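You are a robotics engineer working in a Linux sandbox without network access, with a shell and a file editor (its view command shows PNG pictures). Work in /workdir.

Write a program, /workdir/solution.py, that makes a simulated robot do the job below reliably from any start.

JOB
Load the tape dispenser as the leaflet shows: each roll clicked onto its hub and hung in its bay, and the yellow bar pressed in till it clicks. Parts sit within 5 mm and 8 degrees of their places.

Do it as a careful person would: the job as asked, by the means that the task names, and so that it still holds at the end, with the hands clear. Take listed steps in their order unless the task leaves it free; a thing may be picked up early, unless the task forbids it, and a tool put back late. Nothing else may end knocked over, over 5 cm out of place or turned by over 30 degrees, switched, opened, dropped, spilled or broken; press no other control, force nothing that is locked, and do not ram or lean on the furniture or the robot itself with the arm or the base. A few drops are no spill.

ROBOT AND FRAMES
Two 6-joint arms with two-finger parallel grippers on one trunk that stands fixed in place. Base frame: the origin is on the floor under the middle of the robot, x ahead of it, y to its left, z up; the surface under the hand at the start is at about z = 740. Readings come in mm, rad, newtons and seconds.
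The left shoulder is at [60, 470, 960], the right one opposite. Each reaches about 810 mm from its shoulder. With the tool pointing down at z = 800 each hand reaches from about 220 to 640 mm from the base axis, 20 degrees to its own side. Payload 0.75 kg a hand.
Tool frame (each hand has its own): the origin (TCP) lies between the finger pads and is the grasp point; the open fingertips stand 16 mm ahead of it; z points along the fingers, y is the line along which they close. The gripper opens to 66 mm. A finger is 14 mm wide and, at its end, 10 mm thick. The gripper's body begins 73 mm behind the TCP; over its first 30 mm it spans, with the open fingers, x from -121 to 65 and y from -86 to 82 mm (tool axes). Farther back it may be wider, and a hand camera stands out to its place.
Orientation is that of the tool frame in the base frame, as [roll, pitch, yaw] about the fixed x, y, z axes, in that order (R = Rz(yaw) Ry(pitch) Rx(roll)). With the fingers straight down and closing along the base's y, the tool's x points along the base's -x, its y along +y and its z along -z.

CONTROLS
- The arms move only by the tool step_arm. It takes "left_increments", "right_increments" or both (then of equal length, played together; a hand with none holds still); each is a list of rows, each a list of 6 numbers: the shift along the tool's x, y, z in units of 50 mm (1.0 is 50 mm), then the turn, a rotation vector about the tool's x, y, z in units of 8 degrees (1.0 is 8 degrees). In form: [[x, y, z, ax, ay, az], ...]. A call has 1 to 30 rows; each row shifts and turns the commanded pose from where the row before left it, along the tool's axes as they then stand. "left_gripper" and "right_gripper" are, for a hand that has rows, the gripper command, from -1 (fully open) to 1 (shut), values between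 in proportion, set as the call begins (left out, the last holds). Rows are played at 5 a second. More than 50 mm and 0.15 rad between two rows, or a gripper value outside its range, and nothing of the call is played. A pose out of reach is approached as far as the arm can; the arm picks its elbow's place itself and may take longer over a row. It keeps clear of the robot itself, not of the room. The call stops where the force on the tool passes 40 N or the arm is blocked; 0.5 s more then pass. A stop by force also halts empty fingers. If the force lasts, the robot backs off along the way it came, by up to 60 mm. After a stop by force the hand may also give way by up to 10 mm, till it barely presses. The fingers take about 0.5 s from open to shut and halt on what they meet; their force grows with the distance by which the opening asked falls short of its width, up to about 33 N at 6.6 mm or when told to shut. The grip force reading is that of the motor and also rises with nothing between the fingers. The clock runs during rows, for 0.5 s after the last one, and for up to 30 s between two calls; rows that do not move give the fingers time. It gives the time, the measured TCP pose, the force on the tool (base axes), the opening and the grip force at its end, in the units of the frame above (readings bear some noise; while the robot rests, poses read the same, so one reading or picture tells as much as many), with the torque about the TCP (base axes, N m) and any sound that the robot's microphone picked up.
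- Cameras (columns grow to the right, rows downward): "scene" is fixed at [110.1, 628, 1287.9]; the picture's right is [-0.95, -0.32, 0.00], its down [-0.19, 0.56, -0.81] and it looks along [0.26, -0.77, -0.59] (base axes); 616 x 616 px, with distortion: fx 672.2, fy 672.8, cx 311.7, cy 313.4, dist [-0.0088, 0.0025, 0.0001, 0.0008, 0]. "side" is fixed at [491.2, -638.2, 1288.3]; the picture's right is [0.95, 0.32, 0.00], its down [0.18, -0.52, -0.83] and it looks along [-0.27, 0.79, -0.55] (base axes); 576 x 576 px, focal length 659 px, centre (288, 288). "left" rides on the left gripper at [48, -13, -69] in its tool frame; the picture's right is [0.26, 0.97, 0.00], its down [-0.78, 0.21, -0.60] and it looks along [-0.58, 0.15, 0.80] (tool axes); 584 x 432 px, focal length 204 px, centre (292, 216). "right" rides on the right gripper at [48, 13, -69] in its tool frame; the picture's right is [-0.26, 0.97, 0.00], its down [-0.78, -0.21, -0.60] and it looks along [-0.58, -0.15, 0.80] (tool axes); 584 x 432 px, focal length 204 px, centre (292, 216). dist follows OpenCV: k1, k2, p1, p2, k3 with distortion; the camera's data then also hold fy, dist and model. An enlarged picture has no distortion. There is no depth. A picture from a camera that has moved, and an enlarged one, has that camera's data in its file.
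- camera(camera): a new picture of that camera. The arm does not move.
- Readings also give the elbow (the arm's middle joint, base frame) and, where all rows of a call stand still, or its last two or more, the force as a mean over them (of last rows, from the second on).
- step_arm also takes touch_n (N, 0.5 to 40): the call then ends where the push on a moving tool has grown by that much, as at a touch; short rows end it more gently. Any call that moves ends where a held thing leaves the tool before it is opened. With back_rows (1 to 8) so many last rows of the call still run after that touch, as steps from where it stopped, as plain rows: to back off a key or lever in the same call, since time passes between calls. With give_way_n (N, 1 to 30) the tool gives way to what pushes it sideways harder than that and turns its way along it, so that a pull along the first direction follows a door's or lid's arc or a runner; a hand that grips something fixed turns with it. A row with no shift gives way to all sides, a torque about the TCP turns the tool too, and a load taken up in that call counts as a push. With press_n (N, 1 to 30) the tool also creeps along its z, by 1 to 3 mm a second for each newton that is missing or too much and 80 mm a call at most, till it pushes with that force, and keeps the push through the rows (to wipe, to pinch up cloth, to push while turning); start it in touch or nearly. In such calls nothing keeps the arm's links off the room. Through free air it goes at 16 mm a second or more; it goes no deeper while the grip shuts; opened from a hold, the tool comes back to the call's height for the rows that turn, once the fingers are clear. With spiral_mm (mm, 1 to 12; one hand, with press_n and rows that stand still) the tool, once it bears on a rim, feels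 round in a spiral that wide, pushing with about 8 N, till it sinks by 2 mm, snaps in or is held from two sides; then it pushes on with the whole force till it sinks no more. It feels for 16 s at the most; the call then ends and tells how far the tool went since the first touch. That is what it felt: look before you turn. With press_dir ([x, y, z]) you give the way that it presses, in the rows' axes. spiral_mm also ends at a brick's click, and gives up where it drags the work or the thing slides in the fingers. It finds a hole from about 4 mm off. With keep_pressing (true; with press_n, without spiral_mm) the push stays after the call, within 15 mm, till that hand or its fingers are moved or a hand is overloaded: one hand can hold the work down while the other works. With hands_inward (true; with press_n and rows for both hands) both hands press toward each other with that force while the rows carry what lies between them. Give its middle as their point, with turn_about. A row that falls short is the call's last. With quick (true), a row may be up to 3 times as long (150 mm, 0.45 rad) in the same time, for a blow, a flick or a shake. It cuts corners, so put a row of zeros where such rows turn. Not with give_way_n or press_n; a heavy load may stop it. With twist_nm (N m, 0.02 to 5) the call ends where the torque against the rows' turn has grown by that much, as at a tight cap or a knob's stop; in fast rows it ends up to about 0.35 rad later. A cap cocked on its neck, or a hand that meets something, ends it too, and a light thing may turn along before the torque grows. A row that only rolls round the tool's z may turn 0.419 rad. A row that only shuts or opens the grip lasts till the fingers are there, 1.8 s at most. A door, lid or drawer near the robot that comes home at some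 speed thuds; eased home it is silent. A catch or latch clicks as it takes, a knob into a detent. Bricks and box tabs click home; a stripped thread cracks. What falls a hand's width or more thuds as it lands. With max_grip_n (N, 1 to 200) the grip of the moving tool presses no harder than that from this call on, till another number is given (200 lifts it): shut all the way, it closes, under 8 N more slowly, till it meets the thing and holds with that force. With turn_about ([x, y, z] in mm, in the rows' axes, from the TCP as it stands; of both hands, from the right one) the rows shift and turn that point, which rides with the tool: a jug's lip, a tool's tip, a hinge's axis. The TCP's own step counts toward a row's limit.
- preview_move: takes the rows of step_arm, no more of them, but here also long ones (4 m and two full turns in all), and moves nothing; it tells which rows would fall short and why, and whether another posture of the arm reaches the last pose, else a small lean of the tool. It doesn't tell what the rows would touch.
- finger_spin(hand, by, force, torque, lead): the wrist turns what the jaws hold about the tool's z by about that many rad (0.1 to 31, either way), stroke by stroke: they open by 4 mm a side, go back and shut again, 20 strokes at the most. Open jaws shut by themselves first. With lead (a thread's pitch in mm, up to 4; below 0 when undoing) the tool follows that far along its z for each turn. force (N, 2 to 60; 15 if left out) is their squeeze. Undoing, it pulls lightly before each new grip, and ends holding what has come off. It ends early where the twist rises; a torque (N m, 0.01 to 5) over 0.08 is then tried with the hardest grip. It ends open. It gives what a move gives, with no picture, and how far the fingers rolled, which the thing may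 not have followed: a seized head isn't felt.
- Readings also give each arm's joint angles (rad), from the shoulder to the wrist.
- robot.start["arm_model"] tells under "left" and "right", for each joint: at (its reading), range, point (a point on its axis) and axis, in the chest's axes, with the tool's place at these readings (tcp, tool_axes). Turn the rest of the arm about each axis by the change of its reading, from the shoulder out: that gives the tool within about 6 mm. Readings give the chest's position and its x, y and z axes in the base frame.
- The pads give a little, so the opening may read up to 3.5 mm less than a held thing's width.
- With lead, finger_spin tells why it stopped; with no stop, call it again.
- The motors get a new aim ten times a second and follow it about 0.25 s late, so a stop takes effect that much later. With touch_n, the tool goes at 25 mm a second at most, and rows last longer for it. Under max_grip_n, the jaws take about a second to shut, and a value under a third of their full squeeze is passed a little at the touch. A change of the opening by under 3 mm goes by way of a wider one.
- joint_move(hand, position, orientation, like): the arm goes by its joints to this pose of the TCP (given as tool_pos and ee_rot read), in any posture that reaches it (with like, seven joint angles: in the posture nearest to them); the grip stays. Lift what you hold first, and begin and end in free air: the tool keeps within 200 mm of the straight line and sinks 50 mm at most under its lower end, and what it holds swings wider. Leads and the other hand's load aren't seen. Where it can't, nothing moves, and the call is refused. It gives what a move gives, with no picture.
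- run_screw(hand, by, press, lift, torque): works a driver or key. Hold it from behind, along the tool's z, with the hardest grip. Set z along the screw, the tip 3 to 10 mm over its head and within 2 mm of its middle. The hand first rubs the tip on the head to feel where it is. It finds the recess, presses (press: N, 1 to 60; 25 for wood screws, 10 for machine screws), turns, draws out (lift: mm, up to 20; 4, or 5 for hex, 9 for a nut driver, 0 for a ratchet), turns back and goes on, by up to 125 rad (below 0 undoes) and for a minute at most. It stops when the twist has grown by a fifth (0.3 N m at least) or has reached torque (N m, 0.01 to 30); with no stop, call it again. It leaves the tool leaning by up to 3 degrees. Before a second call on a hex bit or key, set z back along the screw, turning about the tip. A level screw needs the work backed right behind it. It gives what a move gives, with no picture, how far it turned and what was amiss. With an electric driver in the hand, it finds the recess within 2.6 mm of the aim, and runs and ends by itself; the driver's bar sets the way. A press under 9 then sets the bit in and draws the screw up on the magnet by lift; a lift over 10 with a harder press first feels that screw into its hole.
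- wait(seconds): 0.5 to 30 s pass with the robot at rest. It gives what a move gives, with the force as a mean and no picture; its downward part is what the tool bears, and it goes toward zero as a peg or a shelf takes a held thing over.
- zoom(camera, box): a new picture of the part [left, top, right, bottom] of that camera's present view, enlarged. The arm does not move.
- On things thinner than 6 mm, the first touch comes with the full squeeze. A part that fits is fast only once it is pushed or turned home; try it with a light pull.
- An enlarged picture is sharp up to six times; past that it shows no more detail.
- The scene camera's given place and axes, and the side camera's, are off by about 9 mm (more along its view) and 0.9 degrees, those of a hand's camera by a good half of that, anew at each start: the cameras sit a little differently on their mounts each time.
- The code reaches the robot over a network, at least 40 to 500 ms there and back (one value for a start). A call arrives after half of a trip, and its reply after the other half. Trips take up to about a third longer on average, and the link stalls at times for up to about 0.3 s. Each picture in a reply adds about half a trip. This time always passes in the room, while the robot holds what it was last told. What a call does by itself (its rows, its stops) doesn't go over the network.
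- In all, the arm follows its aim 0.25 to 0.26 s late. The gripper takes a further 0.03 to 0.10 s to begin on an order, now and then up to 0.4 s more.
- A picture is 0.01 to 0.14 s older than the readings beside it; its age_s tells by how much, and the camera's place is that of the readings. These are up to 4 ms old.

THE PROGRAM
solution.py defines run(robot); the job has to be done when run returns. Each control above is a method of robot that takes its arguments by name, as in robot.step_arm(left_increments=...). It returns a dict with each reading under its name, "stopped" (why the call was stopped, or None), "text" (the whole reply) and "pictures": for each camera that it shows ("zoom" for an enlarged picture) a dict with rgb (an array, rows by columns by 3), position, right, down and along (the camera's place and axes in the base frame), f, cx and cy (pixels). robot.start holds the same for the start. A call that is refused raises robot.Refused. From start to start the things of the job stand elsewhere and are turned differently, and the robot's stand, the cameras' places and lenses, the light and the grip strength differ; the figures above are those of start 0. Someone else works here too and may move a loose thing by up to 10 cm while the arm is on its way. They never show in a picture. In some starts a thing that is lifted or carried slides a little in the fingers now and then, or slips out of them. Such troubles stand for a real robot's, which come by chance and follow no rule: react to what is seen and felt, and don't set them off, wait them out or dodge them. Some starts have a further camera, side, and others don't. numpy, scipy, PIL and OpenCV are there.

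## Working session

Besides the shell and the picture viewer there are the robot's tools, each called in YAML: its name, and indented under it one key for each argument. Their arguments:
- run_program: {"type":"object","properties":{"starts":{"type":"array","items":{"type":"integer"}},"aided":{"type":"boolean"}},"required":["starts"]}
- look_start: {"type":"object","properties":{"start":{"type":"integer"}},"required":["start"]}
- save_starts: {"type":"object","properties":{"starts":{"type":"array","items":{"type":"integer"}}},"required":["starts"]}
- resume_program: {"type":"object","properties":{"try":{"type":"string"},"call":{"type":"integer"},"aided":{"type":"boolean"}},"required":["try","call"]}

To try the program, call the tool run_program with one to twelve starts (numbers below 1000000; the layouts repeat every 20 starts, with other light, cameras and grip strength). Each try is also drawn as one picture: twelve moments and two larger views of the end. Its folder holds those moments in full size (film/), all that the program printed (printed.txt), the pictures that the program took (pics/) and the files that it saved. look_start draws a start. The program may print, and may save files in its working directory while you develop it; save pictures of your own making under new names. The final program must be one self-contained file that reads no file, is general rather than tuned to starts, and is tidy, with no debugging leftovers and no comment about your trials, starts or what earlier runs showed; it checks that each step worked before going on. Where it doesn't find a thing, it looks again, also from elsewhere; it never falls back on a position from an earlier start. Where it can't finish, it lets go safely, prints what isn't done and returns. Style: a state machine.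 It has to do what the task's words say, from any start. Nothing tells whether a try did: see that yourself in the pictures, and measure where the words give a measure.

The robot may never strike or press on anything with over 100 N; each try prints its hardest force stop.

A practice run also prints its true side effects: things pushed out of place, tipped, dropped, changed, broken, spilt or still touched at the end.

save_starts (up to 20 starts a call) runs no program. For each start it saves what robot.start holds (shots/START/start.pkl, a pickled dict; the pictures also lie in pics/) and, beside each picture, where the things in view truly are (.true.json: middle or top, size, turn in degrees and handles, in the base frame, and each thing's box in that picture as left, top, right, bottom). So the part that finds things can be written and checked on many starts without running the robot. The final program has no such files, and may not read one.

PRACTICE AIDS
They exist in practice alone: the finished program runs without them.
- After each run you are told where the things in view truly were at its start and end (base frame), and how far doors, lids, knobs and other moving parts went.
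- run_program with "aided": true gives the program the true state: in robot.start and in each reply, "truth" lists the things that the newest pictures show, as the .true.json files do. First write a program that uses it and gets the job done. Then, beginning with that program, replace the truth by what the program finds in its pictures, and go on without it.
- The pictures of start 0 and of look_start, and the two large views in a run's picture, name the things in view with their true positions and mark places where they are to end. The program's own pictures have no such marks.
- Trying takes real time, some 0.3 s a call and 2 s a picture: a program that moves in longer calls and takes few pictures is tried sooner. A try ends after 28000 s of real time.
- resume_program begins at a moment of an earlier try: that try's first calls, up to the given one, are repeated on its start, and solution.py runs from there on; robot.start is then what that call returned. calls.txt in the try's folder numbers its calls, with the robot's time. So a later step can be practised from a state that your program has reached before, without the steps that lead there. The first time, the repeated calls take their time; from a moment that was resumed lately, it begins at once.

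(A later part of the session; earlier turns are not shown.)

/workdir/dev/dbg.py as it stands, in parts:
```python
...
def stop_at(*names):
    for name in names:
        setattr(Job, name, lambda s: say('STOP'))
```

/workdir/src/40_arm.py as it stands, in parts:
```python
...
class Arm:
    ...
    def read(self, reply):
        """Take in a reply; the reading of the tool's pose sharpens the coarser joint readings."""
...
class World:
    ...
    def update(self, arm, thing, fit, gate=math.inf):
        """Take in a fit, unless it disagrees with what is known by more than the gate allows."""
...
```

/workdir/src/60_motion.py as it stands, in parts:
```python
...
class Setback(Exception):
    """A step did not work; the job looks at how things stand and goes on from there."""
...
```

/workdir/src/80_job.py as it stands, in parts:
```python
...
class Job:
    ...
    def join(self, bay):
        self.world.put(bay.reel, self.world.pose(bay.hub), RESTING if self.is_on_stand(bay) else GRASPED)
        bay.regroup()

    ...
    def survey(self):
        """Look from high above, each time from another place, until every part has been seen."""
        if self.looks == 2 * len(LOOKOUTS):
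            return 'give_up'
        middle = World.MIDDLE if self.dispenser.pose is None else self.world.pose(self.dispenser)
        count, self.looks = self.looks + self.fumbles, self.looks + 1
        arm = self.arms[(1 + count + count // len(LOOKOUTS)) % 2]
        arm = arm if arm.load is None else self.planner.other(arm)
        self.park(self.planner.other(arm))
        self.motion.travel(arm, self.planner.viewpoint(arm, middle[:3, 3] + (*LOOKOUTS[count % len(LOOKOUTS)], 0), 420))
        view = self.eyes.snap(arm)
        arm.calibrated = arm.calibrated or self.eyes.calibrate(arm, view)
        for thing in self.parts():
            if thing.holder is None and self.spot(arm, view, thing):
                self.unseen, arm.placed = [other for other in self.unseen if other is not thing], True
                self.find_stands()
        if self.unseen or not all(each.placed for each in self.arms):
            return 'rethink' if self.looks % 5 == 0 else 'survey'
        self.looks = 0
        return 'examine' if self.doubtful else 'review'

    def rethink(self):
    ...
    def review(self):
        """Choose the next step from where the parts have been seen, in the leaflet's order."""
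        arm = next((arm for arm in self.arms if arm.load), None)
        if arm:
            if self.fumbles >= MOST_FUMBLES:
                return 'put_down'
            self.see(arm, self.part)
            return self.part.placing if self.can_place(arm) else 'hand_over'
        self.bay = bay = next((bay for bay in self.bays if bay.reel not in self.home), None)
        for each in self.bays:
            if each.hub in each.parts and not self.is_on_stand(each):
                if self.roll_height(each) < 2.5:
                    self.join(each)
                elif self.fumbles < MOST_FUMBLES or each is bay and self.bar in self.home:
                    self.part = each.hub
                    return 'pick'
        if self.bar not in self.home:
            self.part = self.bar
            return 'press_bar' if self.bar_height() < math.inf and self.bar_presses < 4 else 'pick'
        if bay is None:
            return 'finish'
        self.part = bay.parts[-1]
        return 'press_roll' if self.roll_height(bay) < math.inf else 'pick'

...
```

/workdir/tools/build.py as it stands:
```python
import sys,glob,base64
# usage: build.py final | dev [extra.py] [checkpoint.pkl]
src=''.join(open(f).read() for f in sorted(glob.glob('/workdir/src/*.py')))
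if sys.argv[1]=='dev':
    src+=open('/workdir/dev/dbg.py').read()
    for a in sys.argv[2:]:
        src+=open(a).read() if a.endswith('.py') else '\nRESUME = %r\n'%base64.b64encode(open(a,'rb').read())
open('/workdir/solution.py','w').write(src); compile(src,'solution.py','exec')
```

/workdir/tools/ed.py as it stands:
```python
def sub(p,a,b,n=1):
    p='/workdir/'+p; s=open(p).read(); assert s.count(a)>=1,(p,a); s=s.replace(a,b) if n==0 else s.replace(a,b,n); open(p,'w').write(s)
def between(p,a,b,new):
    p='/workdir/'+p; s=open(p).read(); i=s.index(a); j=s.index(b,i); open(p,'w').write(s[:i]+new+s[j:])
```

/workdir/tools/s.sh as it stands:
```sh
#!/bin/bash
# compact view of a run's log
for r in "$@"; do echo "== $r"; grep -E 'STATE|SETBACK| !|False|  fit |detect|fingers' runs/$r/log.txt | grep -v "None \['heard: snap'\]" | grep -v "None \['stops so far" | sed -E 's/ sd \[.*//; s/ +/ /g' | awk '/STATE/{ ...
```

View /workdir/runs/034_start41/film.png

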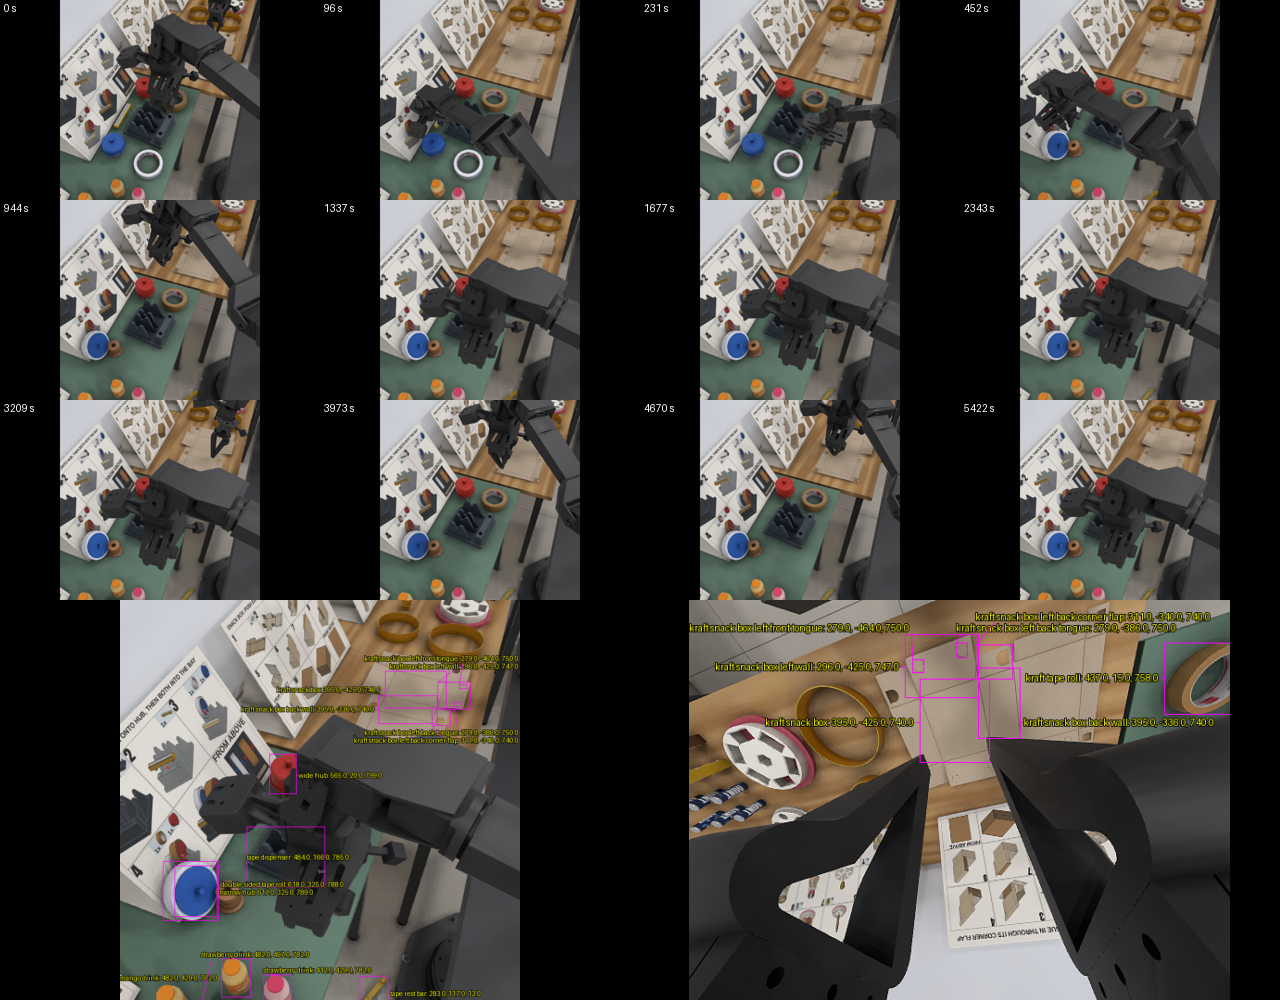

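```bash
cd /workdir; cat > dev/x34.py <<'E'

def patch(job):
    old = Job.review
    def review(s):
        Job.review = old
        s.bay = s.bays[0]; s.join(s.bay); s.part = s.bay.reel; s.part.pose = None
        stop_at('pick')
        return 'recover'
    Job.review = review
E
python tools/build.py dev dev/x34.py
```

```text
(no output)
```

run_program:
  starts: [42]
  aided: true

```text
start 42: the program ran to its end; ended at 438 s after 111 calls; force stops 0; side effects: none; picture: runs/035_start42/film.png
truly, at the start (base frame, mm): tape dispenser middle [377.0, 64.0, 785.0], turned -87.0 degrees; narrow hub middle [465.0, 200.0, 793.0], turned -90.0 degrees; wide hub middle [465.0, -80.0, 799.0], turned -90.0 degrees; double-sided tape roll middle [351.0, 226.0, 752.0], turned -81.0 degrees; kraft tape roll middle [336.0, -87.0, 758.0], turned -173.0 degrees; tape rest bar middle [500.0, 71.0, 753.0], turned -86.0 degrees; kraft snack box right lid corner flap middle [386.0, -272.0, 743.0], turned to -0.0 degrees (shut 90.0, open 0.0); kraft snack box lid lip middle [295.0, -272.0, 744.0], turned to 12.0 degrees (shut 90.0, open 0.0); kraft snack box right lid tongue middle [387.0, -308.0, 744.0], turned to -0.0 degrees (shut 36.0, open 0.0); kraft snack box right lid skirt middle [384.0, -346.0, 743.0], turned to 12.0 degrees (shut 90.0, open 0.0); kraft snack box lid middle [295.0, -345.0, 740.0], turned to -0.0 degrees (shut 90.0, open 0.0); kraft snack box left lid corner flap middle [204.0, -272.0, 743.0], turned to -0.0 degrees (shut 90.0, open 0.0); kraft snack box left lid tongue middle [203.0, -308.0, 744.0], turned to -0.0 degrees (shut 36.0, open 0.0); strawberry drink middle [312.0, 329.0, 782.0], turned -20.0 degrees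; mango drink middle [382.0, 329.0, 782.0], turned -20.0 degrees; kraft snack box left lid skirt middle [206.0, -346.0, 743.0], turned to 12.0 degrees (shut 90.0, open 0.0)
truly, at the end (base frame, mm): tape dispenser middle [377.0, 64.0, 785.0], turned -87.0 degrees; narrow hub middle [465.0, 200.0, 793.0], turned -90.0 degrees; wide hub middle [465.0, -80.0, 799.0], turned -90.0 degrees; double-sided tape roll middle [351.0, 226.0, 752.0], turned -81.0 degrees; kraft tape roll middle [336.0, -87.0, 758.0], turned -173.0 degrees; tape rest bar middle [500.0, 71.0, 753.0], turned -86.0 degrees; mango drink middle [382.0, 329.0, 782.0], turned -20.0 degrees; strawberry drink middle [312.0, 329.0, 782.0], turned -20.0 degrees; strawberry drink middle [382.0, 397.0, 782.0], turned -55.0 degrees; mango drink middle [312.0, 397.0, 782.0], turned -90.0 degrees; mango drink middle [452.0, 397.0, 782.0], turned 15.0 degrees; mango drink middle [382.0, 465.0, 782.0], turned -55.0 degrees; strawberry drink middle [312.0, 465.0, 782.0], turned -90.0 degrees; strawberry drink middle [452.0, 465.0, 782.0], turned 15.0 degrees; leaflet middle [625.0, 79.0, 873.0], turned -90.0 degrees; kraft snack box back wall middle [295.0, -436.0, 740.0], turned to -0.0 degrees (shut 90.0, open 0.0)
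truly, parts that move: kraft snack box right lid corner flap turns from 90 (shut) to 0 (open) degrees: -0 at the start, -0 to -0 on the way, -0 at the end; kraft snack box lid lip turns from 90 (shut) to 0 (open) degrees: 12 at the start, 12 to 12 on the way, 12 at the end; kraft snack box right lid tongue turns from 36 (shut) to 0 (open) degrees: -0 at the start, -0 to -0 on the way, -0 at the end; kraft snack box right lid skirt turns from 90 (shut) to 0 (open) degrees: 12 at the start, 12 to 12 on the way, 12 at the end; kraft snack box lid turns from 90 (shut) to 0 (open) degrees: -0 at the start, -0 to -0 on the way, -0 at the end; kraft snack box left lid corner flap turns from 90 (shut) to 0 (open) degrees: -0 at the start, -0 to -0 on the way, -0 at the end; kraft snack box left lid tongue turns from 36 (shut) to 0 (open) degrees: -0 at the start, -0 to -0 on the way, -0 at the end; kraft snack box left lid skirt turns from 90 (shut) to 0 (open) degrees: 12 at the start, 12 to 12 on the way, 12 at the end
```

```bash
cd /workdir; N=90 tools/s.sh 035_start42 | cut -c1-170; grep cpu runs/035_start42/log.txt | awk '{printf "%s ",$3}'
```

```text
== 035_start42
0:begin 
0 fingers l True e0.81 c0.69 [ 4.6 0.4 -2.4 -0.3 0.1 -0.1]
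0 fingers r True e0.88 c0.56 [ 1.8 -4. -2.1 -0.5 -0. 0.2]
0:survey 
6 fit e0.82 c0.75 sh0.98
6 detect r dispenser True [364.8 69.5 785. ] [ 0. 0. -84.5]
7 fit e0.75 c0.92 sh1.00
7 detect r narrow hub True [446.1 210.1 793. ] [-0. 0. 0.1]
8 fit e0.82 c0.73 sh0.67
8 detect r white roll True [331.1 229.2 752. ] [ 0.1 0. -0. ]
9 fit e0.78 c0.85 sh1.00
9 detect r wide hub True [460.8 -70.2 799. ] [0. 0. 0.]
10 fit e0.85 c0.35 sh1.00
10 detect r kraft roll True [332.1 -83.5 758. ] [-0. 0. -0.]
11 fit e0.83 c0.26 sh1.00
11 detect r bar True [487.7 81.7 753. ] [-0.1 0. 96.8]
11:survey 22:recover 24:survey 
29 fit e0.65 c0.83 sh0.87
29 fit e0.34 c0.86 sh0.74
30 fit e0.65 c0.44 sh1.00
30 fit e0.43 c0.63 sh1.00
30 detect l white reel False 
33:survey 
40 fit e0.60 c0.55 sh0.73
40 fit e0.34 c0.58 sh0.77
41 fit e0.32 c0.42 sh1.00
41 fit e0.66 c0.24 sh1.00
42 fit e0.43 c0.29 sh0.92
42 fit e0.58 c0.52 sh0.98
42 detect r white reel False 
45:survey 
52 fit e0.49 c0.51 sh1.00
52 fit e0.35 c0.55 sh1.00
53 fit e0.50 c0.51 sh1.00
53 fit e0.36 c0.55 sh1.00
53 detect l white reel False 
55:survey 
62 fit e0.56 c0.64 sh0.75
62 fit e0.36 c0.77 sh0.62
63 fit e0.56 c0.64 sh0.79
63 fit e0.36 c0.82 sh0.66
64 fit e0.56 c0.64 sh0.74
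64 fit e0.34 c0.76 sh0.69
64 detect r white reel False 
66:survey 
73 fit e0.65 c0.73 sh0.82
73 fit e0.32 c0.74 sh0.77
74 fit e0.60 c0.60 sh0.80
74 fit e0.36 c0.72 sh0.76
75 fit e0.61 c0.69 sh0.74
75 fit e0.37 c0.65 sh0.85
75 detect l white reel False 
77:rethink 77:survey 
84 fit e0.64 c0.58 sh0.87
84 fit e0.74 c0.86 sh1.00
85 fit e0.63 c0.57 sh0.87
85 fit e0.74 c0.84 sh1.00
86 fit e0.63 c0.57 sh0.87
86 fit e0.74 c0.85 sh1.00
86 detect r narrow hub True [456.6 206. 793. ] [ -0. -0. -64.]
87 fit e0.45 c0.42 sh1.00
87 detect r white roll False 
90:survey 
98 fit e0.86 c0.50 sh0.94
99 fit e0.85 c0.54 sh0.94
100 fit e0.85 c0.52 sh0.94
100 detect l white roll True [345.1 232.4 752. ] [ 0. -0.1 60.4]
102:examine 
106 fit e0.77 c0.76 sh1.00
106 fit e0.70 c0.81 sh1.00
106:examine 
110 fit e0.83 c0.66 sh1.00

3 19 13 0 36 41 32 39 42 0 85 38 5 6 
```

```bash
cd /workdir; rm -rf src_v4; cp -r src src_v4; ls -ld --time-style=full-iso runs/03[1-5]* | awk '{print $7,$9}'; tail -5 runs/035_start42/log.txt | cut -c1-150; grep "examine [lr]" runs/035_start42/log.txt; cat src/*.py | awk '{ if (length($0)>120) n++ } END {print n, NR}'; python -m pyflakes --version 2>&1 | head -1
```

```text
21:04:55.311237574 runs/031_start48
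22:00:53.479373228 runs/032_start48
22:33:17.163451744 runs/033_start48
01:16:26.439847185 runs/034_start41
01:31:29.967883684 runs/035_start42
111   is narrow hub None [460.8 209.  793.1] [ -0.1  -0.  -64. ] truth ([465.0, 200.0, 793.0], -90.0, 0)
111   is white roll None [345.4 230.5 752. ] [ 0.   0.  60.4] truth ([351.0, 226.0, 752.0], -81.0, 0)
111   is wide hub None [469.8 -69.9 798.9] [ 0.  0. -0.] truth ([465.0, -80.0, 799.0], -90.0, 0)
111   is kraft roll None [341.  -81.5 757.8] [-0.1 -0.  -0.1] truth ([336.0, -87.0, 758.0], -173.0, 0)
111 STOP
106   examine l narrow hub True [459.9 207.3 793. ] [ -0.1  -0.  -64. ]
110   examine l white roll True [347.3 229.4 752. ] [ 0.   0.  60.4]
48 2059
python3.13: No module named pyflakes
```

```bash
cd /workdir; python - <<'E'
exec(open('/workdir/tools/ed.py').read())
J='src/80_job.py'
sub(J,'''        self.looks = 0
        return 'examine' if self.doubtful else 'review'
''','''        return 'examine' if self.doubtful else 'review'
''')
sub(J,'''                part.pose = None
                raise Setback('it is not clear how the %s lies' % part.name)
''','''                part.pose, self.unseen = None, [part]
                return 'survey'
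''')
sub(J,'''        arm = next((arm for arm in self.arms if arm.load), None)
''','''        self.looks, arm = 0, next((arm for arm in self.arms if arm.load), None)
''')
E
awk 'length($0)>120 {print FILENAME":"FNR": "$0}' src/*.py | sed 's/src\///; s/_[a-z]*\.py//' ; python - <<'E'
import re,glob,ast,collections
src=''.join(open(f).read() for f in sorted(glob.glob('/workdir/src/*.py')))
t=ast.parse(src); loads=collections.Counter(); stores=set()
for n in ast.walk(t):
    if isinstance(n,ast.Name): (loads.update([n.id]) if isinstance(n.ctx,ast.Load) else stores.add(n.id))
    elif isinstance(n,ast.Attribute): (loads.update([n.attr]) if isinstance(n.ctx,ast.Load) else stores.add(n.attr))
    elif isinstance(n,(ast.FunctionDef,ast.ClassDef)): stores.add(n.name)
    elif isinstance(n,ast.arg): stores.add(n.arg)
    elif isinstance(n,ast.Constant) and isinstance(n.value,str): loads.update([n.value])
print('unused:',sorted(s for s in stores if not loads[s]))
E
```

```text
20:89:         self.hull = np.array([point for points in [itertools.product(*grid) for grid in grids] + rings for point in points])
20:94:         twin.colours, twin.aloft = tuple((mean, (1.4 * spread[0], 1.4 * spread[1], 1.5)) for mean, spread in self.colours), True
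20:164:     return Shape([lathe(profile)], colours, [circle(CORE, top)] if radius else [], tubes=tubes, spots=spots if radius else ())
20:169:     return Shape([lathe([(26, 0), (26, 5), (20, 5), (20, top), (7, top), (7, STAND_TOP)])], [WOOD], tubes=[(-99, 23, 0, top)])
20:173:     return [loft([[(x, side * (opening / 2 + y), z) for x, y, z in ring[::side]] for ring in rings]) for side in (1, -1)]
30:80:         offset = steps[2:-2] + np.clip(0.25 * (after - before) / np.maximum(2 * here - after - before, 1e-6), -0.25, 0.25)
30:121:         pull = np.c_[normals * self.view.f, -(normals * (pixels - self.view.centre)).sum(1)] / seen[:, 2:] @ pose[:3, :3]
30:205:     best = max((refined(pose, stages) for pose in guesses for stages in (Fit.NEAR, Fit.WIDE)), key=lambda fit: fit.quality)
30:209:         fit = refined(best.pose @ from_twist(np.linalg.cholesky(spread) @ RANDOM.normal(size=6)), Fit.NEAR if idle % 3 else Fit.WIDE)
40:39:         error = self.gap(self.pose(q), from_angles(reply[self.side + '_tool_pos'], reply[self.side + '_ee_rot'])) * weights
40:75:         masses = [(1, 0.0094, frames[2][:3, 3]), (2, 0.0069, frames[3][:3, 3]), (5, 0.0083, carry(frames[6], (-15, 0, -90)))]
40:144:         self.at = {owner: np.arange(end - size, end) for owner, size, end in zip(arms + things, sizes, np.cumsum(sizes))}
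50:53:         return Outline(arm.whole, thing.shape, inv(camera) @ self.world.pose(thing), self.blockers(arm, [thing], tool), 200).share
50:64:         """Take in a fit, starting from a fresh pose and spread if given. If it disagrees, then the thing has shifted."""
50:104:         """Likely poses of a thing in a whole picture, the best first. One that has fallen may lie anyhow and on anything."""
50:107:         poses = [pose @ turn(2, spin) for pose in colour_peaks(view, camera, shape, upright, favour, 1) for spin in thing.spins]
50:115:                           for guess in likely_poses(view, shape, inv(camera) @ pose, covariance, blockers, tries, keep)),
50:117:         fits = [Fit(view, shape, pose, pose, covariance, blockers, Fit.NEAR) for _, pose in guesses[:30 if fallen else 5]]
50:118:         fits = sorted((fit for fit in fits if fit.good and fit.share > (0.35 if fallen else 0.6)), key=lambda fit: -fit.quality)
50:128:             rivals = [best_fit(view, shape, fit.pose @ twin, covariance, blockers) for twin in thing.twins] if fallen else []
50:131:                     worths[each] = each.quality - 0.5 * view.mismatch(shape, each.pose) - 0.3 * thing.is_edge_on(each.pose)
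50:157:         return fit is not None and norm(carry(fit.pose, middle) - carry(expected, middle)) < 25 and self.adopt(arm, thing, fit)
60:7:                       + [(-45, 0, -120, 16), (53, 6, -77, 15), (53, -6, -77, 15), (-6, 0, -118, 33), (0, 0, -165, 40)], float)
60:48:         return np.c_[np.vstack([arm.shoulder + (elbow - arm.shoulder) * steps, elbow + (wrist - elbow) * steps]), np.full(12, 45)]
60:102:         checker = self.checker(arm, arm.opening, self.arm_balls(other, world.tool(other), other.q, other.opening), cargo)
60:121:             if all(q is not None and ((q > arm.LIMITS[:, 0] + 0.05) & (q < arm.LIMITS[:, 1] - 0.05)).all() and gap(q) > 25
60:158:         self.call(arm, aims[-1], self.robot.step_arm, **{arm.side + '_increments': rows + [[0.0] * 6] * still}, **options)
60:176:         arm.play = np.clip(arm.play + direction * miss * (0.2, 0.35, 0.15, 0.05, 0.03, 0.03), 0.5 * arm.PLAY, 2 * arm.PLAY)
60:228:         """Glide to a pose and go on correcting until the tool rests close to it, or bears on something just short of it."""
60:239:         """Lower the load to a goal through a mouth at that height above it; where it catches, try a little to the side."""
60:253:         """Slide what the hand grips over the table, pulling harder for as long as it sticks. Returns how far it went."""
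70:24:     crowds = [sorted((trial(choice, RANDOM.uniform(low, high)) for _ in range(6 * size)), key=worth)[-size:] for choice in choices]
70:28:                 a, b, leader = (crowd[i][2] for i in (*RANDOM.choice(size, 2, replace=False), -1 - RANDOM.integers(size // 4)))
70:111:         super().__init__('bar', shape, [shape.laid(face) for face in faces], degrees(*range(0, 180, 6)), (0.0,), tumbles,
70:242:             return self.rate(arm, gap, base @ part.goal(hold, there), UP, part.stand_off)[0] - part.there_cost * abs(there)
70:257:         return [(worth, flip, how[0]) for worth, flip, how in (optimise(merit, [flip], [leans, AROUND], 6) for flip in FLIPS)]
70:268:             worth = self.rate(arm, gaps[arm, way], lying @ way.grip(flip, lean, where, shallow, tilt, skew), frame[:3, 2])[0]
70:283:             worth, choice, how = optimise(direct, list(itertools.product(self.arms, ways[:1], FLIPS)), [AROUND, *part.bounds], rounds)
80:3: LOOKOUTS = ((10, -50), (30, 50), (90, -90), (90, 90), (-50, -150), (-50, 150), (60, -190), (60, 190), (-80, -20), (-80, 20))
80:85:         """Note which parts are home. Such a part keeps to its seat until it pops out or is seen well away from there."""
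80:130:             places = [move(r * math.cos(a), r * math.sin(a), 25) @ pose for r in (45, 80) for a in degrees(*range(0, 360, 30))]
80:163:             return min(3, *(self.room.leeway(arm.load, points + shift + UP * h) for h in range(2, 60, 6))) - norm(shift) / 10
80:203:         """Press a thing down onto its base with the fingertips, at the best goal(flip, lean, around). True at a click."""
80:209:             return planner.rate(arm, gaps[arm], goal(flip, lean, around))[0] - 0.3 * abs(lean) - 0.1 * planner.is_parked(arm)
80:238:         _, k, how = optimise(merit, range(4), [(room.front + 65, room.back - 65), (room.right + 130, room.left - 55), AROUND, AROUND])
80:287:         if thing.pose is not None and self.eyes.showing(arm, thing) > 2 * ENOUGH_SHOWING and not self.eyes.look(arm, [thing]):
80:419:             take = move(x, y, z) @ turn(2, heading * taker.outward) @ turn(1, -rise) @ turn(0, roll) @ turn(1, -math.pi / 2)
80:432:                                     [(self.room.front + 80, self.room.back - 80), (-250, 250), (900, 1080), (1.2, 3.0), (0, 1.0),
unused: ['_']
```

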